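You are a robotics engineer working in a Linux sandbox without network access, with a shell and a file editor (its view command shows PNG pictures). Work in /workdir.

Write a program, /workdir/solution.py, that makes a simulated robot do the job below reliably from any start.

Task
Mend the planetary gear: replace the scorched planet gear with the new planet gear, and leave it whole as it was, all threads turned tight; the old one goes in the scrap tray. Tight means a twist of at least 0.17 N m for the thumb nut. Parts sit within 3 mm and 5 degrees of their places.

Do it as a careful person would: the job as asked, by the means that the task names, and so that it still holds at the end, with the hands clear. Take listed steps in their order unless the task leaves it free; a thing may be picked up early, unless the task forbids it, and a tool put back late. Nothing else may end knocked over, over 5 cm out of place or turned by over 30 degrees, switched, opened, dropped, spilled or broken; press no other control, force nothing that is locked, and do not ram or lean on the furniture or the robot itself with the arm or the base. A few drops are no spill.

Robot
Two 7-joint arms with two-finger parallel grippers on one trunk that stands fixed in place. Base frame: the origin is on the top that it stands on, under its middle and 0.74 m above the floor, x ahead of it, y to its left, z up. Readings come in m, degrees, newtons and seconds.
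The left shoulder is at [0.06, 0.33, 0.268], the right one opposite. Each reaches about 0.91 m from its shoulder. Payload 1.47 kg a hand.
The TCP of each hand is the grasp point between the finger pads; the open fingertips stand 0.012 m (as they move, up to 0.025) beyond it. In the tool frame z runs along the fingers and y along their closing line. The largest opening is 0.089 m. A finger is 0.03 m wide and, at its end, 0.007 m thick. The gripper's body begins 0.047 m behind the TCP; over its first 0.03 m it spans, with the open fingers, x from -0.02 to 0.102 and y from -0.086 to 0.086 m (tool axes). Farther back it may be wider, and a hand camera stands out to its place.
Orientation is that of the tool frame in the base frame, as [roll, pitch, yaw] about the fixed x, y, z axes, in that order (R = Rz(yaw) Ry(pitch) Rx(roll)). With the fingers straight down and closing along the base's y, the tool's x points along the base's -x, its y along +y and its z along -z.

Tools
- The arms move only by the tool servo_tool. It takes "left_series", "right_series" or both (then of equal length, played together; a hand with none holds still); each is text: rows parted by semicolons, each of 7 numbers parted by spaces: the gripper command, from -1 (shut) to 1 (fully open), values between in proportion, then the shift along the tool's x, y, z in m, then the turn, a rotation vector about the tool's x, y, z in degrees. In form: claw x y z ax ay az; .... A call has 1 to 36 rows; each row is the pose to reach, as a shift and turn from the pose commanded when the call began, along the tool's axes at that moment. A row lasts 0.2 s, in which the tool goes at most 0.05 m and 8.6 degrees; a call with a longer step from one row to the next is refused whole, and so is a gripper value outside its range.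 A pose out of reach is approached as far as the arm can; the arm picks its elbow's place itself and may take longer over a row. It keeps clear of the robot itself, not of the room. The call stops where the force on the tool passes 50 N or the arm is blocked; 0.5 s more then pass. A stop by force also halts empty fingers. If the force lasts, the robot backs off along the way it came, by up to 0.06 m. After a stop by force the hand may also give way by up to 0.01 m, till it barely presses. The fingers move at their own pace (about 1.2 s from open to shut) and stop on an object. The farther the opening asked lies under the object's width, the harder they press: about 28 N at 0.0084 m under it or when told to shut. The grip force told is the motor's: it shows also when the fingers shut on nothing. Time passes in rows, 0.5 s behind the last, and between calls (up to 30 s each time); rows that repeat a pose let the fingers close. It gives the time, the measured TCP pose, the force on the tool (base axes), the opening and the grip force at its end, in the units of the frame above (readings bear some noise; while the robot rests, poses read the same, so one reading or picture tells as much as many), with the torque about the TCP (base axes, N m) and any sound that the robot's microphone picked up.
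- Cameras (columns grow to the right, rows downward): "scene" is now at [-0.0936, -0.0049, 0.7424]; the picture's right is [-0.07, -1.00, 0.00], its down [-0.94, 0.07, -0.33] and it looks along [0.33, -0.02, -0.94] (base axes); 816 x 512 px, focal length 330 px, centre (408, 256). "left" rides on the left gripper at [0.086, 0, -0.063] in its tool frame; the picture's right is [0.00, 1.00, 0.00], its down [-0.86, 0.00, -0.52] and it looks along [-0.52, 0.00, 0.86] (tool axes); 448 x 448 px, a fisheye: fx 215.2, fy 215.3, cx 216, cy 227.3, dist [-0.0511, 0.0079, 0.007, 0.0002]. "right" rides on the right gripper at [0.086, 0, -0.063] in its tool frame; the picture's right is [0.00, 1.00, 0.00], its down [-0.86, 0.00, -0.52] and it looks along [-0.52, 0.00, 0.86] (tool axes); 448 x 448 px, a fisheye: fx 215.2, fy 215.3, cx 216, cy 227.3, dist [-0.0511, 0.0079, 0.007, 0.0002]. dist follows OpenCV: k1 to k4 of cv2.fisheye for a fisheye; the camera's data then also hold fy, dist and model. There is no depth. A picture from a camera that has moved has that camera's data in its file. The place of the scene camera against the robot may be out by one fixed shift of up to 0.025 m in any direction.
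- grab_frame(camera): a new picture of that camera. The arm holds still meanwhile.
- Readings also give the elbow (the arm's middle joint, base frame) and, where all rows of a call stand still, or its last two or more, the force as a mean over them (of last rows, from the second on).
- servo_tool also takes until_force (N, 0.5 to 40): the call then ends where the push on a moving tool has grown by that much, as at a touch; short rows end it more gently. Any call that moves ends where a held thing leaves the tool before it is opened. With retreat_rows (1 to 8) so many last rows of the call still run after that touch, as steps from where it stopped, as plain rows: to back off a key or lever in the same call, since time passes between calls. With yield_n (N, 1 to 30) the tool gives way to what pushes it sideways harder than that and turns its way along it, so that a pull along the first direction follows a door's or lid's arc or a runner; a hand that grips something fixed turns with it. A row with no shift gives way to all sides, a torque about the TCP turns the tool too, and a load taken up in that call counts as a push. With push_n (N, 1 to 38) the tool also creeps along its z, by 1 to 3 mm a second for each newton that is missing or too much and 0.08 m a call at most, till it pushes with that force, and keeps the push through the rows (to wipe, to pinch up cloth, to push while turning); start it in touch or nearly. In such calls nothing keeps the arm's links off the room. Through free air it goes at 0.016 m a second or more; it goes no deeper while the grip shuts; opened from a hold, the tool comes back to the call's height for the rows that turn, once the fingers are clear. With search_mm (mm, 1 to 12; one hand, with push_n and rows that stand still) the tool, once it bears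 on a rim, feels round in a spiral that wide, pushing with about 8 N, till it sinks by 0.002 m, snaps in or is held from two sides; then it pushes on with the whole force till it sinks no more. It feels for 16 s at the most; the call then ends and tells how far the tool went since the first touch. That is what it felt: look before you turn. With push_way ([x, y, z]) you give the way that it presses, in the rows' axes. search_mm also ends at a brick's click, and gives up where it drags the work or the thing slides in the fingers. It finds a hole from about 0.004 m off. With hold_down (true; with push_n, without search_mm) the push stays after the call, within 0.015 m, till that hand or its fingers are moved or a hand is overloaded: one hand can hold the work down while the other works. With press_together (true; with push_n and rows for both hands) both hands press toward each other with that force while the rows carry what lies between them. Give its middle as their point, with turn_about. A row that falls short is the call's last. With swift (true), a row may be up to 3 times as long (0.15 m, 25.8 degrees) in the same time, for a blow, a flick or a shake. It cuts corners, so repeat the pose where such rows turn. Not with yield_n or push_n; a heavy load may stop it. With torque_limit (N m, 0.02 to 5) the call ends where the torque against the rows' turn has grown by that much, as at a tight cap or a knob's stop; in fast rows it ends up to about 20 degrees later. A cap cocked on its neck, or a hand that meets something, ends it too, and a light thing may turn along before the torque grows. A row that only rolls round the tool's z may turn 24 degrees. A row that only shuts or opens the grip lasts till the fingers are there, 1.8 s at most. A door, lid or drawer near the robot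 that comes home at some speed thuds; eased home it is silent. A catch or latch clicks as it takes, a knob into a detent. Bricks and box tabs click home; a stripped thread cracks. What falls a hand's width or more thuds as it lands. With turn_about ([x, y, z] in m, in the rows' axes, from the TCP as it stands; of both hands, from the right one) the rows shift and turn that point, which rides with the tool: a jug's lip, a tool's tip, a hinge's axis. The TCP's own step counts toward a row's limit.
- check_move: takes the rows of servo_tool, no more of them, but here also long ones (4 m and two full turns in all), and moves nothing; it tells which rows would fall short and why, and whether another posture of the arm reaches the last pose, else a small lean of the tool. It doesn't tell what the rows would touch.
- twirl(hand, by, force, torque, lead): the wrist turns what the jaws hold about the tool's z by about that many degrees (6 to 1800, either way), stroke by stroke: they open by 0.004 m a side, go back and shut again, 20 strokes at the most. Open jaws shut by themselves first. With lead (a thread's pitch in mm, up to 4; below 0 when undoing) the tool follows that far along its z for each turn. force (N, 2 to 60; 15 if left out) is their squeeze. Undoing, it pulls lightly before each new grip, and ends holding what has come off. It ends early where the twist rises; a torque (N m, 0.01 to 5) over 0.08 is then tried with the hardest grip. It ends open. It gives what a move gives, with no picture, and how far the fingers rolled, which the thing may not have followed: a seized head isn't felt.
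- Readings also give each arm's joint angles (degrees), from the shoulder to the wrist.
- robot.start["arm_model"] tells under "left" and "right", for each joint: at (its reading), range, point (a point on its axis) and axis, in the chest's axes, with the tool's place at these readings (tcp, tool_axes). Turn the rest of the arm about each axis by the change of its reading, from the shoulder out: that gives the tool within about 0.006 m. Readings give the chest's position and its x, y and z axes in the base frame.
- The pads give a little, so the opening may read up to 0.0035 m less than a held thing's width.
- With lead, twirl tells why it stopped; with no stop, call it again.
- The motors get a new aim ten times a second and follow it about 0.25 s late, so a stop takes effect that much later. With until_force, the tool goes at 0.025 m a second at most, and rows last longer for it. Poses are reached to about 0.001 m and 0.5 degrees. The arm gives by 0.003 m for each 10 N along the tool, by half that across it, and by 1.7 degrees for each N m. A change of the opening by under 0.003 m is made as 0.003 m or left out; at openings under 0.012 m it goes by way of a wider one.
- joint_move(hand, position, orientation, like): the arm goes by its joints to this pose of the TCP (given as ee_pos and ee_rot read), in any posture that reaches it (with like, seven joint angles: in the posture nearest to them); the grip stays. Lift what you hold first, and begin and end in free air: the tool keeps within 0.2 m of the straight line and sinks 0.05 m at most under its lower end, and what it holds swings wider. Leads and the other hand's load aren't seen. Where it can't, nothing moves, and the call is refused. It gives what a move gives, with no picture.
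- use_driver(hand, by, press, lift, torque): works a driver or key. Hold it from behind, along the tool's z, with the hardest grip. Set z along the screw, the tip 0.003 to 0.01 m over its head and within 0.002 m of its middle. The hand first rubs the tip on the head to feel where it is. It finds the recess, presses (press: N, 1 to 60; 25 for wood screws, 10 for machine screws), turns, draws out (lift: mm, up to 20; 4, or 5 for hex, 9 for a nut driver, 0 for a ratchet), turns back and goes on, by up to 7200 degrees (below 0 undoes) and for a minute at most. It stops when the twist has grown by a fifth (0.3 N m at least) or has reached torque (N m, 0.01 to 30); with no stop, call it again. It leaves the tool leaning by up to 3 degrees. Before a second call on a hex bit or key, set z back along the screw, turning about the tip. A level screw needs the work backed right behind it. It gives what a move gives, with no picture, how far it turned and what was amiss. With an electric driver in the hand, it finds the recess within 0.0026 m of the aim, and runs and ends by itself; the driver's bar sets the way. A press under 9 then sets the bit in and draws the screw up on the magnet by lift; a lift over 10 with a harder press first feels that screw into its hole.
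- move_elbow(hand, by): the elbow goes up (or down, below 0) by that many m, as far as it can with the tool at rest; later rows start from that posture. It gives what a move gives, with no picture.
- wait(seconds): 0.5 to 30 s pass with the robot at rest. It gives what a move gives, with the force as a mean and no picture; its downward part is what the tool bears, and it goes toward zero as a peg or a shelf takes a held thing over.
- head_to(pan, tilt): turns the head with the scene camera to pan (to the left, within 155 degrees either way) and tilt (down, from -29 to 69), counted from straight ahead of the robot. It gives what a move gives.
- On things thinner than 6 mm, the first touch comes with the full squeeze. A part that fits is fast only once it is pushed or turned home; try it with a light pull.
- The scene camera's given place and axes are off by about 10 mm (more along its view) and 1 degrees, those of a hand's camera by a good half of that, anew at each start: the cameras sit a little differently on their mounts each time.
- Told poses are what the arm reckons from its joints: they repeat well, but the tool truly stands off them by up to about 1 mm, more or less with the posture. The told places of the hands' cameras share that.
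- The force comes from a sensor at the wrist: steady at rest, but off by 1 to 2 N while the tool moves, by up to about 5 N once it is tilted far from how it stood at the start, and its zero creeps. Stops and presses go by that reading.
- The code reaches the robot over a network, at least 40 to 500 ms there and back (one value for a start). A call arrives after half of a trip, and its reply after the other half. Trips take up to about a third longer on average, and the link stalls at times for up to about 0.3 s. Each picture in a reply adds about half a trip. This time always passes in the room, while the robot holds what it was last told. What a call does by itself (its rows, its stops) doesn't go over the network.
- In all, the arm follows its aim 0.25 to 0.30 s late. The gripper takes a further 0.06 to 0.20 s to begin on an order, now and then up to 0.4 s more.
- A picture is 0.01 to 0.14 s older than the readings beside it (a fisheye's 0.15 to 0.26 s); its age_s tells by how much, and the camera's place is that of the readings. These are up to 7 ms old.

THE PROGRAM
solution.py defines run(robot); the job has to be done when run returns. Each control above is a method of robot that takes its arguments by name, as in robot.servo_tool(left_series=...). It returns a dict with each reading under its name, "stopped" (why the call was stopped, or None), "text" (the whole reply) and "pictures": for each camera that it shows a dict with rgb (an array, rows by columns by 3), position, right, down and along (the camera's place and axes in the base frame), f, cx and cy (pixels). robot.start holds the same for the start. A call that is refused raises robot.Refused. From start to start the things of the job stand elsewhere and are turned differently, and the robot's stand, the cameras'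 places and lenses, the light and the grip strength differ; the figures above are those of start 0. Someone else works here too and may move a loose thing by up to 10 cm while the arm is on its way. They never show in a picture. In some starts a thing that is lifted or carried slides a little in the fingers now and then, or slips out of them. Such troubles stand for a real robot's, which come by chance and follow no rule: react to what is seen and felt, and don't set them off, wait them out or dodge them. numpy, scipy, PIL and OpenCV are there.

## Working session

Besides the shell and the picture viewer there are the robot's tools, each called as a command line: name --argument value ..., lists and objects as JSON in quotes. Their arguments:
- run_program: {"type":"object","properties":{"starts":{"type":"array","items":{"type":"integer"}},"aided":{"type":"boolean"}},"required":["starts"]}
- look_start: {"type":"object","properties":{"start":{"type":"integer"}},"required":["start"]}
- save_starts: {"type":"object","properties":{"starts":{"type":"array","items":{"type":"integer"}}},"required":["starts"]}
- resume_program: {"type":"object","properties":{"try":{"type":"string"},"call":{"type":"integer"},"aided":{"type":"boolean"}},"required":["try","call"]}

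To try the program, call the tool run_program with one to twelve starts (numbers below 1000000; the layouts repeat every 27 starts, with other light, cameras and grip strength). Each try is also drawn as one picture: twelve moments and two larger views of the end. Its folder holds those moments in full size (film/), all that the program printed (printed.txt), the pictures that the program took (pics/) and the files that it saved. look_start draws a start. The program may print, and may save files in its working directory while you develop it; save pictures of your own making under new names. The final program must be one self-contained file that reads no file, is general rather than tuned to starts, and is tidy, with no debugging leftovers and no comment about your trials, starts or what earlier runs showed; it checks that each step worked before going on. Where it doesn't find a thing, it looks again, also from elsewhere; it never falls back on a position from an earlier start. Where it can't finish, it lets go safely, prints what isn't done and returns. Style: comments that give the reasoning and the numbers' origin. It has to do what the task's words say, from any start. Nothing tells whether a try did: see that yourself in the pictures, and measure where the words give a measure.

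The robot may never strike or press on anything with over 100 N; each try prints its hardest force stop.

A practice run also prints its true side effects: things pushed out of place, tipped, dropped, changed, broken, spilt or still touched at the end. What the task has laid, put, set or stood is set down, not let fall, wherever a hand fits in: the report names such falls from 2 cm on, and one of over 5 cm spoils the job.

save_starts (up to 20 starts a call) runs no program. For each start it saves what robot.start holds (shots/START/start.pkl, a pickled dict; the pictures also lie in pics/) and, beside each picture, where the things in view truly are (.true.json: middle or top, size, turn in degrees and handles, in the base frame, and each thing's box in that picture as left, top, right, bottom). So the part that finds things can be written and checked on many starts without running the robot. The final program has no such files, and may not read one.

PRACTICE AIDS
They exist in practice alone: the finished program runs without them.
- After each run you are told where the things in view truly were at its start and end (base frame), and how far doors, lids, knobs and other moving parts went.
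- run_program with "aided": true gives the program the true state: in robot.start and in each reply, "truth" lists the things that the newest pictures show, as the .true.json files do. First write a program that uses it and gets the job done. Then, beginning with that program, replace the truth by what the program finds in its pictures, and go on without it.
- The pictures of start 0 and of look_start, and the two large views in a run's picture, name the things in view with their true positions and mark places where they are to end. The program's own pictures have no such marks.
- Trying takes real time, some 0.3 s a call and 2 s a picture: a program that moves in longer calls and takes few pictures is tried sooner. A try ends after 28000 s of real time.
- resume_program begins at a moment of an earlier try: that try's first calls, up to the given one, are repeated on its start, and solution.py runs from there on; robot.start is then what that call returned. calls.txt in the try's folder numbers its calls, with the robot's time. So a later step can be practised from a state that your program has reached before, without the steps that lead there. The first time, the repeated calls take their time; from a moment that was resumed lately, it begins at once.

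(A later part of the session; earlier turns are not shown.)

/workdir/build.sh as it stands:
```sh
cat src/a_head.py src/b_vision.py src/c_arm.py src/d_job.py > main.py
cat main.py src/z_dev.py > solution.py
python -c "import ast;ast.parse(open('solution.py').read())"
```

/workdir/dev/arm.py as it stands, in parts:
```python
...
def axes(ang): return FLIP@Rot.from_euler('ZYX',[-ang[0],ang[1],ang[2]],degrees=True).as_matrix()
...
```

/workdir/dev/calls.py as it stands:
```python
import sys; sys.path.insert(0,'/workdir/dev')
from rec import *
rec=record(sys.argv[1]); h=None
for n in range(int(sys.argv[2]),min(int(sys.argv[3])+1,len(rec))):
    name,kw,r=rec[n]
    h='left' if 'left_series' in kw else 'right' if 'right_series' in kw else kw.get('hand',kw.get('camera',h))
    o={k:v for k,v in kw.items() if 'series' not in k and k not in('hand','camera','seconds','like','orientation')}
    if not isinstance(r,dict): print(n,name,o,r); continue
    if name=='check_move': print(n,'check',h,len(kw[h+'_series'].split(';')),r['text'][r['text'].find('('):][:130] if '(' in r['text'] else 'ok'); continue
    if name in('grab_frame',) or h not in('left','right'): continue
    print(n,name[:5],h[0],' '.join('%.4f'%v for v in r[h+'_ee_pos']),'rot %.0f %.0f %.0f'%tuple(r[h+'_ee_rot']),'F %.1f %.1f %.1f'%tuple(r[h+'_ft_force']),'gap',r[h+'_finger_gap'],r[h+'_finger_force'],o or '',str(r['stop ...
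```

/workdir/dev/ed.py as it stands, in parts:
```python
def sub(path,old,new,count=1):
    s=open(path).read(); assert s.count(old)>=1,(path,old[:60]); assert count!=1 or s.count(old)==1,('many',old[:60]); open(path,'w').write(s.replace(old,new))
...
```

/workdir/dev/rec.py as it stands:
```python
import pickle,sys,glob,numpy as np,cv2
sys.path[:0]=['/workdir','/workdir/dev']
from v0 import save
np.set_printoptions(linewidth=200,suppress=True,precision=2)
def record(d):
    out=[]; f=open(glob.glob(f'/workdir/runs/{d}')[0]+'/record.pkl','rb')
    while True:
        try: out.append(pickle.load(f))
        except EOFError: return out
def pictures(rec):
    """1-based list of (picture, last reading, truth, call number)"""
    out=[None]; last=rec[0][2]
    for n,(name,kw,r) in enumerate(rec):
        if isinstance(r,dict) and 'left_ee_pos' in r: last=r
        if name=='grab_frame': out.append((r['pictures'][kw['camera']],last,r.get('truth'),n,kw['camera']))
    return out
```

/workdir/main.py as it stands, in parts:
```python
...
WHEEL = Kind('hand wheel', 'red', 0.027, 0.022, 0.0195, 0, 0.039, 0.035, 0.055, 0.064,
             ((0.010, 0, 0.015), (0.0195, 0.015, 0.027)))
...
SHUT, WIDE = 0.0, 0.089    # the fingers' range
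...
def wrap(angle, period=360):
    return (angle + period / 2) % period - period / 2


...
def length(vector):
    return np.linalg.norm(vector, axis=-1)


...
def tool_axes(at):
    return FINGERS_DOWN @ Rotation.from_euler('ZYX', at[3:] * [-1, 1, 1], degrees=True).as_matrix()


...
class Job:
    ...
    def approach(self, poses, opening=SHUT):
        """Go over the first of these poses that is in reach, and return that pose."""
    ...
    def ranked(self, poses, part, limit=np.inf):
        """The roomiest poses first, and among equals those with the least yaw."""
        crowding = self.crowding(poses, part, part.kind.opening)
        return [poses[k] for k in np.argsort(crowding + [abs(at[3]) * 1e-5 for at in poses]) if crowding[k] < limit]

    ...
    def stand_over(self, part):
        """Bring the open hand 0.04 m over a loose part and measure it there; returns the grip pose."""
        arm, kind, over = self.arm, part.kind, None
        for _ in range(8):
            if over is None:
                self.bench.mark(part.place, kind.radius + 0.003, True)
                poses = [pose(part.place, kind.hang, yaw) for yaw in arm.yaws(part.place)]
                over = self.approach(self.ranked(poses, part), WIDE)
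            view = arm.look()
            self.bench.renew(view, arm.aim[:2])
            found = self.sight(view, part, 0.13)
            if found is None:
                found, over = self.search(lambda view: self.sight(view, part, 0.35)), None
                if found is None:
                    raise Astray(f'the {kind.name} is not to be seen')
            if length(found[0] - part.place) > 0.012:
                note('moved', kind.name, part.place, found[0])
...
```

```bash
cd /workdir && cat src/c_arm.py
```

```text
# ---------------------------------------------------------------------------------- moving

def line(start, goal, step=0.04, turn=8.0):
    """Poses from start to goal, within the servo's 0.05 m and 8.6 degrees a row."""
    way = goal - start
    count = max(1, math.ceil(length(way[:3]) / step), math.ceil(length(way[3:]) / turn))
    return [start + way * k / count for k in range(1, count + 1)]


def apart(a, b):
    """Whether two poses differ by far more than the servo's own 1 mm and 0.5 degrees."""
    return length(a[:3] - b[:3]) > 0.005 or length(a[3:] - b[3:]) > 3


def through(stops, step=0.04):
    return [at for a, b in zip(stops, stops[1:]) if not np.allclose(a, b) for at in line(a, b, step)]


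def roll(start, by):
    """Poses of a pure roll, which may go 24 degrees a row."""
    return line(start, start + TURN * by, turn=23.9)


class Arm:
    """One arm. Rows count from the pose last commanded, so that pose is kept in `aim`."""

    def __init__(self, robot, hand):
        self.robot, self.hand = robot, hand
        self.side = 1 if hand == 'left' else -1
        self.base = np.array([0.06, 0.33 * self.side])
        self.reply = robot.start
        self.opening = WIDE
        self.mount, self.mat, self.centre = np.zeros(6), None, None
        self.aim, self.samples = self.pose(), 1
        self.lens = (robot.start['pictures'][hand]['position'] - self.aim[:3]) @ tool_axes(self.aim)

    def read(self, name):
        return np.array(self.reply[f'{self.hand}_{name}'], float)

    def pose(self):
        place = self.read('ee_pos')
        axes = Rotation.from_euler('xyz', self.read('ee_rot'), degrees=True).as_matrix()
        yaw, pitch, lean = Rotation.from_matrix(FINGERS_DOWN @ axes).as_euler('ZYX', degrees=True) * [-1, 1, 1]
        # The wrist joint tells in which full turn the yaw lies.
        about = azimuth(place[:2] - self.base) + self.side * self.read('joint angles')[6]
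        return np.array([*place, about + wrap(yaw - about), pitch, lean])

    def series(self, rows):
        axes, texts = tool_axes(self.aim), []
        for opening, at in rows:
            turn = Rotation.from_matrix(axes.T @ tool_axes(at)).as_rotvec(degrees=True)
            numbers = (2 * opening / WIDE - 1, *((at[:3] - self.aim[:3]) @ axes), *turn)
            texts.append(' '.join(f'{n:.5f}' for n in numbers))
        return {f'{self.hand}_series': '; '.join(texts)}

    def play(self, rows, **options):
        """Run (opening, pose) rows; returns why they were stopped, if they were."""
        self.reply = self.robot.servo_tool(**self.series(rows), **options)
        self.opening, goal = rows[-1]
        stopped, at, force = self.reply['stopped'], self.pose(), self.read('ft_force')
        if 'push_n' in options:
            # A push leaves the aim below the tool by the arm's give.
            self.aim = goal + UP * (at[2] - GIVE * force[2] - goal[2])
        elif stopped and options:
            # A touch leaves the aim on the rows' line, as far along as the tool got.
            self.aim = np.where(abs(goal - self.aim) > 1e-5, at, goal)
        elif stopped or apart(at, goal):
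            self.aim, self.samples = at, 1
        else:
            self.aim = goal.copy()
            # Friction leaves each pose up to 0.6 mm off its aim, to either side, so the
            # unloaded poses' running mean is the best guess of what the servo is aiming at.
            if length(force) < 1.5:
                self.samples = min(self.samples + 1, 8)
                self.aim += (at - goal) / self.samples
        self.check_grip()
        return stopped

    def check_grip(self):
        """Fingers are only ever shut on a part, and the narrowest is 0.0227 wide."""
        if self.opening == SHUT and (self.read('finger_gap') < 0.016 or 'left the tool' in str(self.reply['stopped'])):
            raise Astray('the fingers are empty')

    def follow(self, path, opening=None):
        """Go through free air; a move may fall short without a word, so its end is checked."""
        opening = self.opening if opening is None else opening
        for first in range(0, len(path), 20):
            rows = [(opening, at) for at in path[first:first + 20]]
            if stopped := self.play(rows):
                raise Trouble(stopped)
            if apart(self.pose(), rows[-1][1]):
                raise OutOfReach('the arm fell short of its aim')

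    def go(self, goal, step=0.04, opening=None):
        self.follow(line(self.aim, goal, step), opening)

    def rise(self, z, step=0.04):
        self.go(self.aim + UP * (z - self.aim[2]), step)

    def fingers(self, opening):
        self.play([(opening, self.aim)])
        return float(self.read('finger_gap'))

    def touch(self, z, force, step=0.003):
        """Go straight down or up until `force` is against it, to z at most; returns the height reached."""
        path = line(self.aim, self.aim + UP * (z - self.aim[2]), step)
        if not self.play([(self.opening, at) for at in path], until_force=force) and apart(self.pose(), path[-1]):
            raise OutOfReach('the arm fell short of its aim')
        return self.pose()[2]

    def lower(self, z):
        """Go straight down through what should be free air, ready to stop at a touch."""
        if self.aim[2] > z and self.touch(z, 5, 0.005) > z + 0.002:
            raise Trouble('the hand met something on its way down')

    def holds_fast(self):
        """Try what is in the fingers with a light pull. The pads take up some 3 mm before it is felt."""
        aim = self.aim.copy()
        for lift in (0.002, 0.0035, 0.005, 0.0065, 0.008):
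            self.play([(SHUT, aim + UP * lift)] * 3)
            if self.read('ft_force')[2] < -4.5:
                note('fast at', lift, self.read('ft_force')[2])
                self.play([(SHUT, aim)])
                return True
        return False

    def settle(self, goal):
        """Come down onto goal to 0.25 mm. Friction swallows small moves, but its error repeats."""
        aim = goal.copy()
        for _ in range(4):
            self.follow(line(self.aim, aim + UP * 0.008, 0.02) + line(aim + UP * 0.008, aim, 0.004) + [aim])
            miss = goal[:2] - self.pose()[:2]
            if length(miss) < 0.00025:
                break
            aim = self.aim.copy()
            aim[:2] += 0.8 * miss

    def verdict(self, path, opening):
        rows = [(opening, at) for at in path[::-(len(path) // 36 + 1)][::-1]]
        return self.robot.check_move(**self.series(rows))['text']

    def can(self, path):
        return 'every row is in reach' in self.verdict(path, self.opening)

    def route(self, goal, opening, floor, step):
        """A way that keeps above floor(poses) and ends over goal, from where goal can be reached.

        Near the robot's own body the tool may have to turn last, first, or up over the gear.
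        """
        start, hub = self.aim, [*self.centre, TRAVEL]
        for via in ([], [np.r_[goal[:3], start[3:]]], [np.r_[start[:3], goal[3:]]],
                    [np.r_[hub, start[3:]], np.r_[hub, goal[3:]]]):
            across = np.array([start, *through([start, *via, goal], step)])
            across[:, 2] = np.maximum(across[:, 2], ndimage.maximum_filter1d(floor(across), 3))
            path = through([start, *across])
            verdict = self.verdict(path + line(across[-1], goal), opening)
            if 'every row is in reach' in verdict:
                return path
            if 'no clear posture' in verdict:
                break
        return None

    def yaws(self, xy, step=22.5):
        """The yaws that the wrist allows there: 165 degrees to either side of the arm's heading."""
        heading = azimuth(xy[:2] - self.base)
        return [yaw for yaw in np.arange(-270, 271, step) if abs(yaw - heading) < 161]

    def swing(self, goal):
        """Go by the joints, high above the bench, into the plain elbow-up posture."""
        heading = azimuth(goal[:2] - self.base)
        # The robot's search for a way is a matter of chance, so a refusal is not final.
        for _ in range(4):
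            with contextlib.suppress(self.robot.Refused):
                self.reply = self.robot.joint_move(
                    hand=self.hand, position=goal[:3].tolist(), orientation=[180, 0, float(wrap(goal[3]))],
                    like=[-self.side * heading, -25, 0, 115, 0, 80, self.side * (goal[3] - heading)])
                if length(self.pose()[:3] - goal[:3]) < 0.01:
                    self.aim, self.samples = goal.copy(), 4
                    return
        self.aim = self.pose()
        raise Trouble(f'the {self.hand} arm did not swing round')

    def lift_clear(self):
        """Joint moves may sink by 0.05 m, and the leaflet's stand is 0.265 m high."""
        if self.aim[2] < 0.35:
            self.play([(self.opening, at) for at in line(self.aim, pose(self.aim, 0.37, self.aim[3]))])

    def stand_by(self):
        """Out to the arm's own side, clear of the bench and of the scene camera's view."""
        self.lift_clear()
        self.swing(pose(self.base + 0.58 * unit(75 * self.side), 0.38, -75 * self.side))

    def look(self):
        """A picture at rest: it is up to 0.26 s old, and the arm creeps for 0.5 s after a move."""
        self.reply = self.robot.wait(seconds=0.6)
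        self.check_grip()
        at, half = self.pose(), self.read('finger_gap') / 2
        picture = self.robot.grab_frame(camera=self.hand)['pictures'][self.hand]
        # The told camera place and the told tool pose disagree by 1 mm; it is the tool that is moved.
        view = View(dict(picture, position=at[:3] + tool_axes(at) @ self.lens), self.mount, self.mat)
        for side in (-1, 1):
            finger = [(x, side * y, z) for x in (-0.02, 0.02) for z, spread in ((0.027, 0.012), (-0.04, 0.05))
                      for y in (half - 0.002, half + spread)]
            view.hide(at[:3] + np.array(finger) @ tool_axes(at).T)
        view.clear[310:] = False  # rows that the gripper's knuckles and body fill
        return view


class Bench:
    """Where the mat is free, on a grid of 4 mm."""
    STEP = 0.004

    def __init__(self, centre, views):
        self.centre = centre
        self.xy = grid(centre, 0.48, self.STEP)
        self.free = np.zeros(self.xy.shape[:2], bool)
        self.tray = np.zeros_like(self.free)
        for view in views:
            self.add(view)
        # The gear's square plate is turned so that the least mat shows where it would be.
        squares = [abs(turned(self.xy - centre, -turn)).max(-1) - PLATE_HALF for turn in range(90)]
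        turn = np.argmin([(0.008 - square[self.free]).clip(0).sum() for square in squares])
        self.corners = centre + math.sqrt(2) * PLATE_HALF * unit(turn + np.arange(45, 360, 90))
        self.off_plate = squares[turn]

    def add(self, view, shift=0.0):
        """Things can hide mat from a camera but never feign it, so mat seen once is free."""
        masks = view.masks(self.xy + shift, 0)
        self.free |= ndimage.binary_opening(masks['mat'])
        self.tray |= masks['red']

    def renew(self, view, near):
        """Take over what a fresh picture shows near the hand."""
        masks = view.masks(self.xy, 0)
        fresh = masks['seen'] & (length(self.xy - near) < 0.11)
        self.free[fresh] = ~ndimage.binary_opening(~masks['mat'])[fresh]
        self.tray[fresh] = masks['red'][fresh]

    def mark(self, xy, radius, free):
        self.free[(length(self.xy - xy) < radius) & (self.off_plate > 0)] = free

    def lookup(self, values, xy):
        cells = np.round((xy[..., :2] - self.xy[0, 0]) / self.STEP).astype(int).clip(0, len(values) - 1)
        return values[cells[..., 0], cells[..., 1]]

    def heights(self, posts=()):
        """How high things may stand, given (place, radius, top) posts for those that are known.

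        What is wide and unknown may be the leaflet's stand, which rises by 1.4 for each 1 of depth.
        """
        unknown = ~(self.free | self.tray | (self.off_plate < 0.015))
        height = np.where(self.free, 0, (1.4 * self.STEP * ndimage.distance_transform_edt(unknown)).clip(PLATE_TOP))
        height[self.tray & ~self.free] = TRAY_RIM
        for place, radius, top in [(self.centre, RING_RADIUS, RING_TOP), *posts]:
            height[(length(self.xy - place) < radius) & (height < top)] = top
        return height

    def clashes(self, poses, points, heights):
        """For each pose, how deep the tool's points would lie in things at the most."""
        points = np.array([at[:3] + points @ tool_axes(at).T for at in poses])
        there = self.lookup(heights, points)
        return np.where(there > 0, there - points[..., 2], -1).max(1)


def hand_points(opening):
    """The outside of the fingers and of the gripper's body, in the tool's frame."""
    fingers = [(x, side * (opening / 2 + out), z) for x in (-0.015, 0, 0.015) for side in (-1, 1)
               for out, z in ((0.001, FINGERTIP), (0.008, FINGERTIP), (0.022, 0.01), (0.035, -0.005))]
    # The body's profile, from its back over its face to the camera's housing.
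    profile = np.array([(-0.055, -0.125), (-0.025, -0.065), (-0.025, -0.047), (0.11, -0.047), (0.125, -0.095)])
    body = [(x, y, z) for a, b in zip(profile, profile[1:]) for y in np.linspace(-0.09, 0.09, 13)
            for x, z in np.linspace(a, b, 1 + math.ceil(length(b - a) / 0.015))]
    return np.array(fingers + body)
```

```bash
cd /workdir && python dev/calls.py 029_start32 498 540 2>&1 | cut -c1-190; python dev/calls.py 029_start32 590 612 2>&1 | cut -c1-190
```

```text
498 check right 21 ok
499 servo r 0.2990 -0.0843 0.1246 rot -180 -0 -158 F 0.1 0.3 -0.9 gap 0.0885 0.1  
500 wait r 0.2989 -0.0844 0.1247 rot -180 -0 -158 F 0.2 0.2 -0.9 gap 0.0885 0.1  
502 servo r 0.2968 -0.0853 0.1248 rot -180 -0 -158 F 0.3 0.5 -0.7 gap 0.0756 0.0  
503 servo r 0.2966 -0.0849 0.0755 rot -180 -0 -158 F 0.5 0.2 -0.8 gap 0.0756 0.1 {'until_force': 5} 
504 wait r 0.2967 -0.0849 0.0757 rot -180 -0 -158 F 0.6 0.3 -0.5 gap 0.0756 0.1  
506 servo r 0.2967 -0.0850 0.0757 rot 180 0 -158 F 0.5 0.4 -0.6 gap 0.0557 0.1  
507 servo r 0.2972 -0.0852 0.0351 rot 180 0 -158 F 0.1 0.3 -0.6 gap 0.0552 0.0 {'until_force': 5} 
508 servo r 0.2973 -0.0850 0.0354 rot 180 0 -158 F 0.1 0.4 -0.4 gap 0.0389 28.0  
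509 wait r 0.2973 -0.0850 0.0354 rot 180 0 -158 F 0.2 0.4 -0.3 gap 0.0389 27.9  
511 servo r 0.2974 -0.0847 0.0453 rot 180 0 -158 F 0.1 0.3 -1.1 gap 0.0389 27.3  
512 check right 22 (row 13: joint 2, 7 at its end (1 is at the shoulder); short by 0.003 m and 81.0 degrees; another posture of the arm reaches the l
513 check right 27 (row 18: joint 2, 7 at its end (1 is at the shoulder); short by 0.002 m and 65.0 degrees; another posture of the arm reaches the l
514 check right 27 (row 12: joint 2, 7 at its end (1 is at the shoulder); short by 0.002 m and 104.0 degrees; another posture of the arm reaches the 
515 check right 29 (row 19: joint 2, 7 at its end (1 is at the shoulder); short by 0.001 m and 64.0 degrees; another posture of the arm reaches the l
516 check right 20 (row 13: joint 2, 7 at its end (1 is at the shoulder); short by 0.001 m and 80.0 degrees; another posture of the arm reaches the l
517 check right 25 (row 18: joint 2, 7 at its end (1 is at the shoulder); short by 0.001 m and 67.0 degrees; another posture of the arm reaches the l
518 check right 25 (row 13: joint 2, 7 at its end (1 is at the shoulder); short by 0.003 m and 90.0 degrees; another posture of the arm reaches the l
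519 check right 27 (row 19: joint 2, 7 at its end (1 is at the shoulder); short by 0.001 m and 66.0 degrees; another posture of the arm reaches the l
520 check right 28 (row 25: joint 2, 7 at its end (1 is at the shoulder); short by 0.001 m and 70.0 degrees; another posture of the arm reaches the l
521 check right 20 (row 19: joint 2, 7 at its end (1 is at the shoulder); short by 0.002 m and 59.0 degrees; another posture of the arm reaches the l
522 check right 20 (row 13: joint 7 at its end (1 is at the shoulder); short by 0.001 m and 98.0 degrees; another posture of the arm reaches the last
523 check right 21 (row 19: joint 2, 7 at its end (1 is at the shoulder); short by 0.001 m and 58.0 degrees; another posture of the arm reaches the l
524 check right 28 (row 25: joint 7 at its end (1 is at the shoulder); short by 0.002 m and 81.0 degrees; another posture of the arm reaches the last
525 check right 20 (row 19: joint 7 at its end (1 is at the shoulder); short by 0.0 m and 72.0 degrees; another posture of the arm reaches the last p
526 check right 20 (row 13: joint 7 at its end (1 is at the shoulder); short by 0.001 m and 91.0 degrees; another posture of the arm reaches the last
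527 check right 27 (row 19: joint 2, 7 at its end (1 is at the shoulder); short by 0.001 m and 66.0 degrees; another posture of the arm reaches the l
528 check right 31 (row 25: joint 7 at its end (1 is at the shoulder); short by 0.001 m and 82.0 degrees; another posture of the arm reaches the last
529 check right 22 (row 19: joint 7 at its end (1 is at the shoulder); short by 0.0 m and 81.0 degrees; another posture of the arm reaches the last p
530 check right 22 (row 13: joint 7 at its end (1 is at the shoulder); short by 0.001 m and 99.0 degrees; another posture of the arm reaches the last
531 check right 28 (row 19: joint 2, 7 at its end (1 is at the shoulder); short by 0.001 m and 59.0 degrees; another posture of the arm reaches the l
532 check right 25 ok
533 servo r 0.2290 0.0390 0.0709 rot 180 0 54 F 0.3 -0.2 -1.3 gap 0.0389 28.3  
534 servo r 0.2148 0.0643 0.0713 rot 180 0 22 F 0.4 0.2 -1.0 gap 0.0389 28.2  
535 wait r 0.2149 0.0639 0.0712 rot 180 0 23 F 0.1 0.1 -0.9 gap 0.0389 28.0  
537 servo r 0.2149 0.0642 0.0425 rot 180 0 23 F 0.2 0.1 -1.0 gap 0.0389 27.7 {'until_force': 5} 
538 servo r 0.2151 0.0642 0.0355 rot 180 0 23 F 0.2 0.2 -0.2 gap 0.0389 27.7 {'until_force': 2} in row 6 (right hand): the force on the tool changed by as muc
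539 servo r 0.2151 0.0642 0.0354 rot 180 0 23 F 0.4 0.0 -0.8 gap 0.0543 0.1  
540 servo r 0.2148 0.0642 0.0755 rot 180 0 23 F 0.3 0.4 -0.8 gap 0.0543 0.0  
590 check left 8 ok
591 servo l 0.2151 0.0645 0.1250 rot 180 -0 0 F 0.3 0.8 0.0 gap 0.0888 0.0  
592 wait l 0.2148 0.0637 0.1250 rot -180 -0 0 F 0.5 0.6 0.1 gap 0.0888 0.0  
594 servo l 0.2158 0.0640 0.1251 rot -180 -0 0 F 0.4 0.6 0.2 gap 0.0748 0.1  
595 servo l 0.2159 0.0634 0.0752 rot -180 -0 0 F 0.4 0.8 0.1 gap 0.0748 0.1 {'until_force': 5} 
596 wait l 0.2160 0.0634 0.0753 rot -180 -0 0 F 0.5 0.5 0.0 gap 0.0748 0.1  
598 servo l 0.2160 0.0634 0.0753 rot -180 -0 -0 F 0.5 0.7 0.2 gap 0.0549 0.1  
599 servo l 0.2153 0.0633 0.0344 rot -180 -0 -0 F 0.2 0.7 0.1 gap 0.0549 0.1 {'until_force': 5} 
600 servo l 0.2152 0.0633 0.0348 rot -180 0 -0 F 0.3 0.6 0.1 gap 0.0389 27.2  
601 wait l 0.2152 0.0633 0.0347 rot -180 0 -0 F 0.3 0.7 -0.1 gap 0.0389 27.5  
603 servo l 0.2150 0.0630 0.0443 rot -180 0 -0 F 0.4 0.6 -0.3 gap 0.0389 26.7  
604 check left 18 ok
605 servo l 0.1448 -0.0839 0.1162 rot -180 0 120 F 0.5 0.5 0.1 gap 0.0389 27.3  
606 wait l 0.1445 -0.0838 0.1163 rot -180 0 120 F 0.4 0.6 -0.1 gap 0.0389 27.4  
608 servo l 0.1449 -0.0831 0.1141 rot -180 0 120 F 0.0 0.3 0.0 gap 0.0389 27.1  
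609 servo l 0.1438 -0.0830 0.1137 rot -180 0 120 F 0.4 0.8 0.0 gap 0.0389 27.1  
610 servo l 0.1444 -0.0834 0.1140 rot -180 -0 120 F 0.5 0.7 0.0 gap 0.0389 27.3  
611 servo l 0.1447 -0.0837 0.1036 rot -180 -0 120 F 0.3 0.3 0.1 gap 0.0389 27.0 {'until_force': 4} 
612 servo l 0.1450 -0.0844 0.0994 rot -180 -0 120 F 0.3 0.6 0.8 gap 0.0389 27.2 {'until_force': 4} in row 3 (left hand): the force on the tool changed by as much
```

```bash
cd /workdir && grep -n "" runs/029_start35/log.txt | sed -n 14,44p | cut -c1-190; python dev/calls.py 029_start35 183 194 2>&1 | cut -c1-200; python dev/calls.py 029_start35 392 412 2>&1 | cut -c1-200
```

```text
14: 304s c153 p20 set down thumb nut 0.0005 True
15: 307s c157 p21 parked ([0.2226 0.1748], 0.0000) [0.2229 0.1747] 71.6000
16: 318s c166 p22 gripped thumb nut expected [0.0004 -0.0005] seen [0.0000 -0.0000] above -0.0005
17: 407s c187 p22 unscrewed 15
18: 411s c192 p23 over spot thumb nut [0.1708 0.1632] 45.0000 0.0362
19: 413s c193 p23 MISHAP thumb nut OutOfReach('the arm fell short of its aim')
20: 419s c197 p24 over spot thumb nut [0.1068 -0.0888] -67.5000 0.0350
21: 423s c199 p24 set down thumb nut 0.0000 True
22: 426s c203 p25 parked ([0.1052 -0.0890], 0.0000) [0.1055 -0.0890] 3.8000
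23: 485s c259 p37 gripped carrier expected [0.0002 -0.0002] seen [0.0003 -0.0001] above -0.0000
24: 494s c264 p38 over spot carrier [0.2948 -0.1888] 0.0000 0.0359
25: 498s c266 p38 set down carrier 0.0002 True
26: 501s c270 p39 parked ([0.2949 -0.1885], 0.0000) [0.2950 -0.1888] -120.1655
27: 512s c277 p40 gripped scorched planet expected [0.0001 0.0002] seen None above 0.0005
28: 525s c318 p41 tray ([0.0108 -0.1568], 0) ([0.0138 -0.1508], 0) [-0.0024 -0.1453 0.0467 0.0000 0.0000 -0.0000] 0.0325
29: 540s c390 p42 tray ([0.0138 -0.1508], 0) ([0.0138 -0.1538], 0) [0.0018 -0.1393 0.0467 88.0 -0.0000 -0.0000] 0.0318
30: 544s c392 p42 set down scorched planet 0.0004 True
31: 548s c397 p43 in tray 1.1818
32: 548s c450 p43 MISHAP new planet OutOfReach('the arm does not get there')
33: 571s c504 p43 MISHAP new planet OutOfReach('the arm does not get there')
34: 604s c523 p46 lying new planet [0.1818 -0.2218 0.0140] [0.0907 -0.0831 1.0] 0.9822 0.4892
35: 604s c523 p46 FALLEN new planet [0.1818 -0.2218 0.0140] [0.0907 -0.0831 1.0]
36: 620s c617 p46 grip [0.1852 -0.2239 0.0305 -33.8 -12.0 0.0000] 0.0293 [-0.0020 -0.0000] -5.0126 0.0470
37: 633s c624 p47 over spot new planet [0.1708 -0.1608] 67.5000 0.0364
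38: 636s c626 p47 set down new planet 0.0040 True
39: 640s c630 p48 parked ([0.1712 -0.1607], 4.2733) [0.1708 -0.1608] 100.9500
40: 656s c643 p51 picked new planet expected [-0.0003 -0.0000] seen [-0.0002 -0.0003]
41: 662s c648 p52 hover new planet [-0.0002 -0.0003] [0.0001 0.0001] 0.0594
42: 662s c648 p52 planet turn 0.6344
43: 666s c650 p52 probe new planet [0.0000 0.0000] foot 0.0290 F [0.4000 0.1000 -0.7]
44: 668s c651 p52 home new planet 0 -0.0000 F [0.6 -0.2000 -0.3000]
183 servo l 0.1327 0.0742 0.0884 rot -180 0 71 F 0.0 -0.6 0.1 gap 0.0228 28.0  
184 servo l 0.1325 0.0741 0.0894 rot -180 0 71 F -0.3 -0.8 0.3 gap 0.0228 28.2  
185 servo l 0.1322 0.0743 0.0915 rot -180 0 71 F 0.0 -0.6 0.0 gap 0.0228 27.9  
186 servo l 0.1324 0.0745 0.0933 rot -180 0 71 F 0.0 -1.1 0.0 gap 0.0228 28.5  
187 servo l 0.1322 0.0745 0.0941 rot -180 0 72 F 0.0 -0.3 0.1 gap 0.0228 27.7  
188 servo l 0.1323 0.0742 0.0917 rot -180 0 72 F 0.1 -0.8 0.3 gap 0.0228 27.9 {'until_force': 10} 
189 check left 9 ok
190 servo l 0.1706 0.1633 0.0682 rot 180 0 45 F -0.1 -0.6 0.3 gap 0.0228 28.3  
191 wait l 0.1706 0.1631 0.0682 rot 180 0 45 F 0.0 -0.7 0.5 gap 0.0228 27.8  
193 servo l 0.1707 0.1639 0.0606 rot -180 0 45 F -0.1 -0.8 0.1 gap 0.0228 27.8 {'until_force': 5} 
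194 check left 20 ok
392 servo r 0.0019 -0.1389 0.0471 rot -180 0 88 F 0.6 0.6 -0.2 gap 0.0237 27.7 {'until_force': 2} in row 6 (right hand): the force on the tool changed by as muc
393 servo r 0.0019 -0.1390 0.0470 rot -180 0 88 F 0.5 0.4 -0.5 gap 0.0396 0.0  
394 servo r 0.0019 -0.1391 0.0874 rot -180 -0 88 F 0.3 0.5 -0.6 gap 0.0396 0.1  
395 servo r 0.0019 -0.1397 0.1253 rot -180 -0 88 F 0.5 0.2 -1.0 gap 0.0396 0.0  
396 wait r 0.0020 -0.1397 0.1251 rot -180 0 88 F 0.4 0.3 -0.9 gap 0.0396 0.1  
398 check right 14 (row 14: joint 2, 4 at its end (1 is at the shoulder); short by 0.028 m and 0.0 degrees; another posture of the arm reaches the la
399 check right 20 (row 20: joint 2, 4 at its end (1 is at the shoulder); short by 0.028 m and 0.0 degrees; another posture of the arm reaches the la
400 check right 20 (row 20: joint 2, 4 at its end (1 is at the shoulder); short by 0.028 m and 0.0 degrees; another posture of the arm reaches the la
401 check right 27 (row 27: joint 2, 4 at its end (1 is at the shoulder); short by 0.028 m and 0.0 degrees; another posture of the arm reaches the la
402 check right 23 (row 23: joint 2, 4 at its end (1 is at the shoulder); short by 0.028 m and 0.0 degrees; another posture of the arm reaches the la
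403 check right 29 (row 29: joint 2, 4 at its end (1 is at the shoulder); short by 0.028 m and 0.0 degrees; another posture of the arm reaches the la
404 check right 29 (row 22: the arm would meet the robot's body; short by 0.026 m and 0.0 degrees; another posture of the arm reaches the last pose)
405 check right 18 (row 18: joint 2, 4 at its end (1 is at the shoulder); short by 0.028 m and 0.0 degrees; another posture of the arm reaches the la
406 check right 17 (row 17: joint 2, 4 at its end (1 is at the shoulder); short by 0.028 m and 0.0 degrees; another posture of the arm reaches the la
407 check right 23 (row 23: joint 2, 4 at its end (1 is at the shoulder); short by 0.028 m and 0.0 degrees; another posture of the arm reaches the la
408 check right 23 (row 23: joint 2, 4 at its end (1 is at the shoulder); short by 0.028 m and 0.0 degrees; another posture of the arm reaches the la
409 check right 30 (row 30: joint 2, 4 at its end (1 is at the shoulder); short by 0.028 m and 0.0 degrees; another posture of the arm reaches the la
410 check right 12 (row 12: joint 2, 4 at its end (1 is at the shoulder); short by 0.028 m and 0.0 degrees; another posture of the arm reaches the la
411 check right 18 (row 18: joint 2, 4 at its end (1 is at the shoulder); short by 0.028 m and 0.0 degrees; another posture of the arm reaches the la
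412 check right 18 (row 18: joint 2, 4 at its end (1 is at the shoulder); short by 0.028 m and 0.0 degrees; another posture of the arm reaches the la
```

```bash
cd /workdir && cp -r src old/src_v4 && cat dev/ed.py && python - <<'E'
import sys; sys.path.insert(0,'dev')
from ed import *
sub(C,'''        axes, texts = tool_axes(self.aim), []
        for opening, at in rows:
            turn = Rotation.from_matrix(axes.T @ tool_axes(at)).as_rotvec(degrees=True)
''','''        axes, texts, turn = tool_axes(self.aim), [], np.zeros(3)
        for opening, at in rows:
            short = Rotation.from_matrix(axes.T @ tool_axes(at)).as_rotvec(degrees=True)
            # Past half a turn the shortest rotation flips over, which would read as a swing right round.
            turn = short * (1 - 360 / length(short)) if length(short - turn) > 180 else short
''')
sub(D,'''                over = self.approach(self.ranked(poses, part), WIDE)
''','''                # The wheel is best taken from the side from which the wrist can put it back turned as it was.
                handy = [at for at in self.ranked(poses, part, 0.004)
                         if kind is WHEEL and abs(wrap(at[3] - part.turn)) < 80]
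                over = self.approach(handy + self.ranked(poses, part), WIDE)
''')
E
sh build.sh && python dev/final.py && grep -n "def verdict" -A4 main.py
```

```text
def sub(path,old,new,count=1):
    s=open(path).read(); assert s.count(old)>=1,(path,old[:60]); assert count!=1 or s.count(old)==1,('many',old[:60]); open(path,'w').write(s.replace(old,new))
def between(path,a,b,new):
    s=open(path).read(); i=s.index(a); j=s.index(b,i+1); open(path,'w').write(s[:i]+new+s[j:])
A,B,C,D='src/a_head.py','src/b_vision.py','src/c_arm.py','src/d_job.py'
never called run
1673 lines
714:    def verdict(self, path, opening):
715-        rows = [(opening, at) for at in path[::-(len(path) // 36 + 1)][::-1]]
716-        return self.robot.check_move(**self.series(rows))['text']
717-
718-    def can(self, path):
```

run_program --starts '[32,35,59,86,62,38]'

```text
start 32: the program ran to its end; ended at 1280 s after 528 calls; force stops 0; side effects: none; picture: runs/030_start32/film.png
truly, at the start (base frame, m): ring gear middle [0.145, -0.085, 0.022], turned -180.0 degrees; planet gear middle [0.1, -0.085, 0.026], turned -170.0 degrees; planet gear middle [0.168, -0.124, 0.026], turned -50.0 degrees; planet gear middle [0.18, 0.079, 0.012], turned 97.0 degrees; sun gear middle [0.145, -0.085, 0.045], turned -180.0 degrees; planet carrier middle [0.134, -0.085, 0.049], turned 90.0 degrees; thumb nut middle [0.1, -0.085, 0.056], turned 90.0 degrees; thumb nut middle [0.167, -0.124, 0.056], turned 90.0 degrees; thumb nut middle [0.168, -0.046, 0.056], turned 90.0 degrees; hand wheel middle [0.145, -0.085, 0.078], turned -180.0 degrees; scorched planet gear middle [0.167, -0.046, 0.026], turned 70.0 degrees; scrap top [0.22, 0.19, 0.004], turned 90.0 degrees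; scrap tray middle [0.22, 0.19, 0.012], turned 90.0 degrees
truly, at the end (base frame, m): ring gear middle [0.145, -0.085, 0.022], turned 180.0 degrees; planet gear middle [0.1, -0.085, 0.026], turned -170.0 degrees; planet gear middle [0.167, -0.124, 0.026], turned -50.0 degrees; planet gear middle [0.167, -0.046, 0.026], turned 110.0 degrees; sun gear middle [0.145, -0.085, 0.045], turned 180.0 degrees; planet carrier middle [0.134, -0.085, 0.049], turned 90.0 degrees; thumb nut middle [0.1, -0.085, 0.056], turned 100.0 degrees; thumb nut middle [0.167, -0.124, 0.056], turned -167.0 degrees; thumb nut middle [0.167, -0.046, 0.056], turned -10.0 degrees; hand wheel middle [0.145, -0.085, 0.078], turned 180.0 degrees; scorched planet gear middle [0.216, 0.191, 0.016], turned 11.0 degrees; scrap top [0.22, 0.19, 0.004], turned 90.0 degrees; wheel middle [0.206, -0.91, 0.025], turned 180.0 degrees; spacer middle [0.195, -0.84, 0.027], turned 90.0 degrees; spacer middle [0.195, -0.8, 0.027], turned 90.0 degrees; spacer middle [0.195, -0.76, 0.027], turned 90.0 degrees
The planetary gear is mended. Thumb nuts: 0.27 N m, 0.29 N m, 0.29 N m

start 35: the program ran to its end; ended at 1176 s after 853 calls; force stops 0; side effects: none; picture: runs/030_start35/film.png
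truly, at the start (base frame, m): ring gear middle [0.155, 0.035, 0.022], turned 0.0 degrees; planet gear middle [0.2, 0.035, 0.026], turned 10.0 degrees; planet gear middle [0.132, 0.074, 0.026], turned 130.0 degrees; planet gear middle [0.182, -0.222, 0.012], turned 122.0 degrees; sun gear middle [0.155, 0.035, 0.045], turned 0.0 degrees; planet carrier middle [0.166, 0.035, 0.049], turned -90.0 degrees; thumb nut middle [0.2, 0.035, 0.056], turned -90.0 degrees; thumb nut middle [0.133, 0.074, 0.056], turned -90.0 degrees; thumb nut middle [0.132, -0.004, 0.056], turned -90.0 degrees; hand wheel middle [0.155, 0.035, 0.078], turned 0.0 degrees; scorched planet gear middle [0.133, -0.004, 0.026], turned -110.0 degrees; scrap top [0.015, -0.151, 0.004], turned 177.0 degrees; leaflet middle [0.368, 0.099, 0.133], turned -88.0 degrees
truly, at the end (base frame, m): ring gear middle [0.155, 0.035, 0.022], turned 0.0 degrees; planet gear middle [0.2, 0.035, 0.026], turned 10.0 degrees; planet gear middle [0.133, 0.074, 0.026], turned 130.0 degrees; planet gear middle [0.132, -0.004, 0.026], turned -130.0 degrees; sun gear middle [0.155, 0.035, 0.045], turned 0.0 degrees; planet carrier middle [0.167, 0.035, 0.049], turned -90.0 degrees; thumb nut middle [0.2, 0.035, 0.056], turned -37.0 degrees; thumb nut middle [0.133, 0.074, 0.056], turned 99.0 degrees; thumb nut middle [0.133, -0.004, 0.056], turned -11.0 degrees; hand wheel middle [0.155, 0.035, 0.078], turned 0.0 degrees; scorched planet gear middle [0.002, -0.139, 0.016], turned -125.0 degrees; scrap top [0.015, -0.151, 0.004], turned 177.0 degrees; leaflet middle [0.419, -0.935, 0.133], turned -90.0 degrees; vacuum gauge middle [0.21, -0.81, 0.018], turned -90.0 degrees; wheel middle [0.094, 0.86, 0.025], turned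 0.0 degrees; spacer middle [0.105, 0.79, 0.027], turned -90.0 degrees
The planetary gear is mended. Thumb nuts: 0.28 N m, 0.31 N m, 0.29 N m

start 59: the program ran to its end; ended at 1066 s after 586 calls; force stops 0; side effects: none; picture: runs/030_start59/film.png
truly, at the start (base frame, m): ring gear middle [0.145, -0.085, 0.022], turned -180.0 degrees; planet gear middle [0.1, -0.085, 0.026], turned -170.0 degrees; planet gear middle [0.168, -0.124, 0.026], turned -50.0 degrees; planet gear middle [0.18, 0.079, 0.012], turned 97.0 degrees; sun gear middle [0.145, -0.085, 0.045], turned -180.0 degrees; planet carrier middle [0.134, -0.085, 0.049], turned 90.0 degrees; thumb nut middle [0.1, -0.085, 0.056], turned 90.0 degrees; thumb nut middle [0.167, -0.124, 0.056], turned 90.0 degrees; thumb nut middle [0.168, -0.046, 0.056], turned 90.0 degrees; hand wheel middle [0.145, -0.085, 0.078], turned -180.0 degrees; scorched planet gear middle [0.167, -0.046, 0.026], turned 70.0 degrees; scrap top [0.22, 0.19, 0.004], turned 90.0 degrees; scrap tray middle [0.22, 0.19, 0.012], turned 90.0 degrees
truly, at the end (base frame, m): ring gear middle [0.145, -0.085, 0.022], turned -180.0 degrees; planet gear middle [0.1, -0.085, 0.026], turned -170.0 degrees; planet gear middle [0.167, -0.124, 0.026], turned -50.0 degrees; planet gear middle [0.168, -0.045, 0.026], turned -170.0 degrees; sun gear middle [0.145, -0.085, 0.045], turned 180.0 degrees; planet carrier middle [0.134, -0.085, 0.049], turned 90.0 degrees; thumb nut middle [0.1, -0.085, 0.056], turned -82.0 degrees; thumb nut middle [0.167, -0.124, 0.056], turned -125.0 degrees; thumb nut middle [0.167, -0.046, 0.056], turned 104.0 degrees; hand wheel middle [0.145, -0.085, 0.078], turned 165.0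 degrees; scorched planet gear middle [0.217, 0.19, 0.016], turned 11.0 degrees; scrap top [0.22, 0.19, 0.004], turned 90.0 degrees; wheel middle [0.206, -0.91, 0.025], turned 180.0 degrees; spacer middle [0.195, -0.84, 0.027], turned 90.0 degrees; spacer middle [0.195, -0.8, 0.027], turned 90.0 degrees; spacer middle [0.195, -0.76, 0.027], turned 90.0 degrees
The planetary gear is mended. Thumb nuts: 0.28 N m, 0.28 N m, 0.30 N m

start 86: the program ran to its end; ended at 1044 s after 533 calls; force stops 0; side effects: none; picture: runs/030_start86/film.png
truly, at the start (base frame, m): ring gear middle [0.145, -0.085, 0.022], turned -180.0 degrees; planet gear middle [0.1, -0.085, 0.026], turned -170.0 degrees; planet gear middle [0.168, -0.124, 0.026], turned -50.0 degrees; planet gear middle [0.18, 0.079, 0.012], turned 97.0 degrees; sun gear middle [0.145, -0.085, 0.045], turned -180.0 degrees; planet carrier middle [0.134, -0.085, 0.049], turned 90.0 degrees; thumb nut middle [0.1, -0.085, 0.056], turned 90.0 degrees; thumb nut middle [0.167, -0.124, 0.056], turned 90.0 degrees; thumb nut middle [0.168, -0.046, 0.056], turned 90.0 degrees; hand wheel middle [0.145, -0.085, 0.078], turned -180.0 degrees; scorched planet gear middle [0.167, -0.046, 0.026], turned 70.0 degrees; scrap top [0.22, 0.19, 0.004], turned 90.0 degrees; scrap tray middle [0.22, 0.19, 0.012], turned 90.0 degrees
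truly, at the end (base frame, m): ring gear middle [0.145, -0.085, 0.022], turned -180.0 degrees; planet gear middle [0.1, -0.085, 0.026], turned -170.0 degrees; planet gear middle [0.168, -0.124, 0.026], turned -51.0 degrees; planet gear middle [0.168, -0.046, 0.026], turned -150.0 degrees; sun gear middle [0.145, -0.085, 0.045], turned 179.0 degrees; planet carrier middle [0.134, -0.085, 0.049], turned 90.0 degrees; thumb nut middle [0.1, -0.085, 0.056], turned -143.0 degrees; thumb nut middle [0.167, -0.124, 0.056], turned 52.0 degrees; thumb nut middle [0.167, -0.046, 0.056], turned -167.0 degrees; hand wheel middle [0.145, -0.085, 0.078], turned 180.0 degrees; scorched planet gear middle [0.217, 0.191, 0.016], turned 11.0 degrees; scrap top [0.22, 0.19, 0.004], turned 90.0 degrees; wheel middle [0.206, -0.91, 0.025], turned 180.0 degrees; spacer middle [0.195, -0.84, 0.027], turned 90.0 degrees; spacer middle [0.195, -0.8, 0.027], turned 90.0 degrees; spacer middle [0.195, -0.76, 0.027], turned 90.0 degrees
The planetary gear is mended. Thumb nuts: 0.31 N m, 0.30 N m, 0.36 N m

start 62: the program ran to its end; ended at 1505 s after 2084 calls; force stops 0; side effects: none; picture: runs/030_start62/film.png
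truly, at the start (base frame, m): ring gear middle [0.155, 0.035, 0.022], turned 0.0 degrees; planet gear middle [0.2, 0.035, 0.026], turned 10.0 degrees; planet gear middle [0.132, 0.074, 0.026], turned 130.0 degrees; planet gear middle [0.182, -0.222, 0.012], turned 122.0 degrees; sun gear middle [0.155, 0.035, 0.045], turned 0.0 degrees; planet carrier middle [0.166, 0.035, 0.049], turned -90.0 degrees; thumb nut middle [0.2, 0.035, 0.056], turned -90.0 degrees; thumb nut middle [0.133, 0.074, 0.056], turned -90.0 degrees; thumb nut middle [0.132, -0.004, 0.056], turned -90.0 degrees; hand wheel middle [0.155, 0.035, 0.078], turned 0.0 degrees; scorched planet gear middle [0.133, -0.004, 0.026], turned -110.0 degrees; scrap top [0.015, -0.151, 0.004], turned 177.0 degrees; leaflet middle [0.368, 0.099, 0.133], turned -88.0 degrees
truly, at the end (base frame, m): ring gear middle [0.155, 0.035, 0.022], turned 0.0 degrees; bronze bush middle [0.2, 0.035, 0.026], turned -90.0 degrees; planet gear middle [0.2, 0.035, 0.026], turned 10.0 degrees; bronze bush middle [0.133, 0.074, 0.026], turned -91.0 degrees; planet gear middle [0.133, 0.074, 0.026], turned 129.0 degrees; bronze bush middle [0.133, -0.004, 0.026], turned -90.0 degrees; planet gear middle [0.266, 0.037, 0.012], turned -168.0 degrees; sun gear middle [0.155, 0.035, 0.045], turned 1.0 degrees; planet carrier middle [0.313, -0.193, 0.01], turned -90.0 degrees; thumb nut middle [0.219, 0.176, 0.011], turned -34.0 degrees; thumb nut middle [0.172, 0.159, 0.011], turned -9.0 degrees; thumb nut middle [0.151, -0.106, 0.011], turned -30.0 degrees; hand wheel middle [0.22, -0.117, 0.014], turned -9.0 degrees; scorched planet gear middle [0.017, -0.154, 0.016], turned -170.0 degrees; scrap top [0.015, -0.151, 0.004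], turned 177.0 degrees; leaflet middle [0.419, -0.935, 0.133], turned -90.0 degrees
Giving up: the new planet is not seen to stand where it was put
Not done: fit the new planet, fit the carrier, fit the thumb nut, fit the thumb nut, fit the thumb nut, fit the hand wheel

start 38: the program ran to its end; ended at 1053 s after 530 calls; force stops 0; side effects: none; picture: runs/030_start38/film.png
truly, at the start (base frame, m): ring gear middle [0.155, 0.035, 0.022], turned 0.0 degrees; planet gear middle [0.2, 0.035, 0.026], turned 10.0 degrees; planet gear middle [0.132, 0.074, 0.026], turned 130.0 degrees; planet gear middle [0.158, -0.159, 0.012], turned -86.0 degrees; sun gear middle [0.155, 0.035, 0.045], turned 0.0 degrees; planet carrier middle [0.166, 0.035, 0.049], turned -90.0 degrees; thumb nut middle [0.2, 0.035, 0.056], turned -90.0 degrees; thumb nut middle [0.133, 0.074, 0.056], turned -90.0 degrees; thumb nut middle [0.132, -0.004, 0.056], turned -90.0 degrees; hand wheel middle [0.155, 0.035, 0.078], turned 0.0 degrees; scorched planet gear middle [0.133, -0.004, 0.026], turned -110.0 degrees; scrap top [0.007, -0.138, 0.004], turned -97.0 degrees; leaflet middle [0.467, -0.005, 0.133], turned -102.0 degrees
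truly, at the end (base frame, m): ring gear middle [0.155, 0.035, 0.022], turned 0.0 degrees; planet gear middle [0.2, 0.035, 0.026], turned 10.0 degrees; planet gear middle [0.133, 0.074, 0.026], turned 129.0 degrees; planet gear middle [0.133, -0.004, 0.026], turned -30.0 degrees; sun gear middle [0.155, 0.035, 0.045], turned 0.0 degrees; planet carrier middle [0.166, 0.035, 0.049], turned -90.0 degrees; thumb nut middle [0.2, 0.035, 0.056], turned -73.0 degrees; thumb nut middle [0.133, 0.074, 0.056], turned 7.0 degrees; thumb nut middle [0.133, -0.004, 0.056], turned 15.0 degrees; hand wheel middle [0.155, 0.035, 0.078], turned 0.0 degrees; scorched planet gear middle [0.005, -0.136, 0.016], turned -169.0 degrees; scrap top [0.007, -0.138, 0.004], turned -97.0 degrees; leaflet middle [0.419, -0.935, 0.133], turned -90.0 degrees; vacuum gauge middle [0.21, -0.81, 0.018], turned -90.0 degrees; gauge stand middle [0.21, -0.81, 0.005], turned -90.0 degrees; leaflet middle [0.449, 0.995, 0.133], turned -90.0 degrees
The planetary gear is mended. Thumb nuts: 0.32 N m, 0.28 N m, 0.29 N m
```

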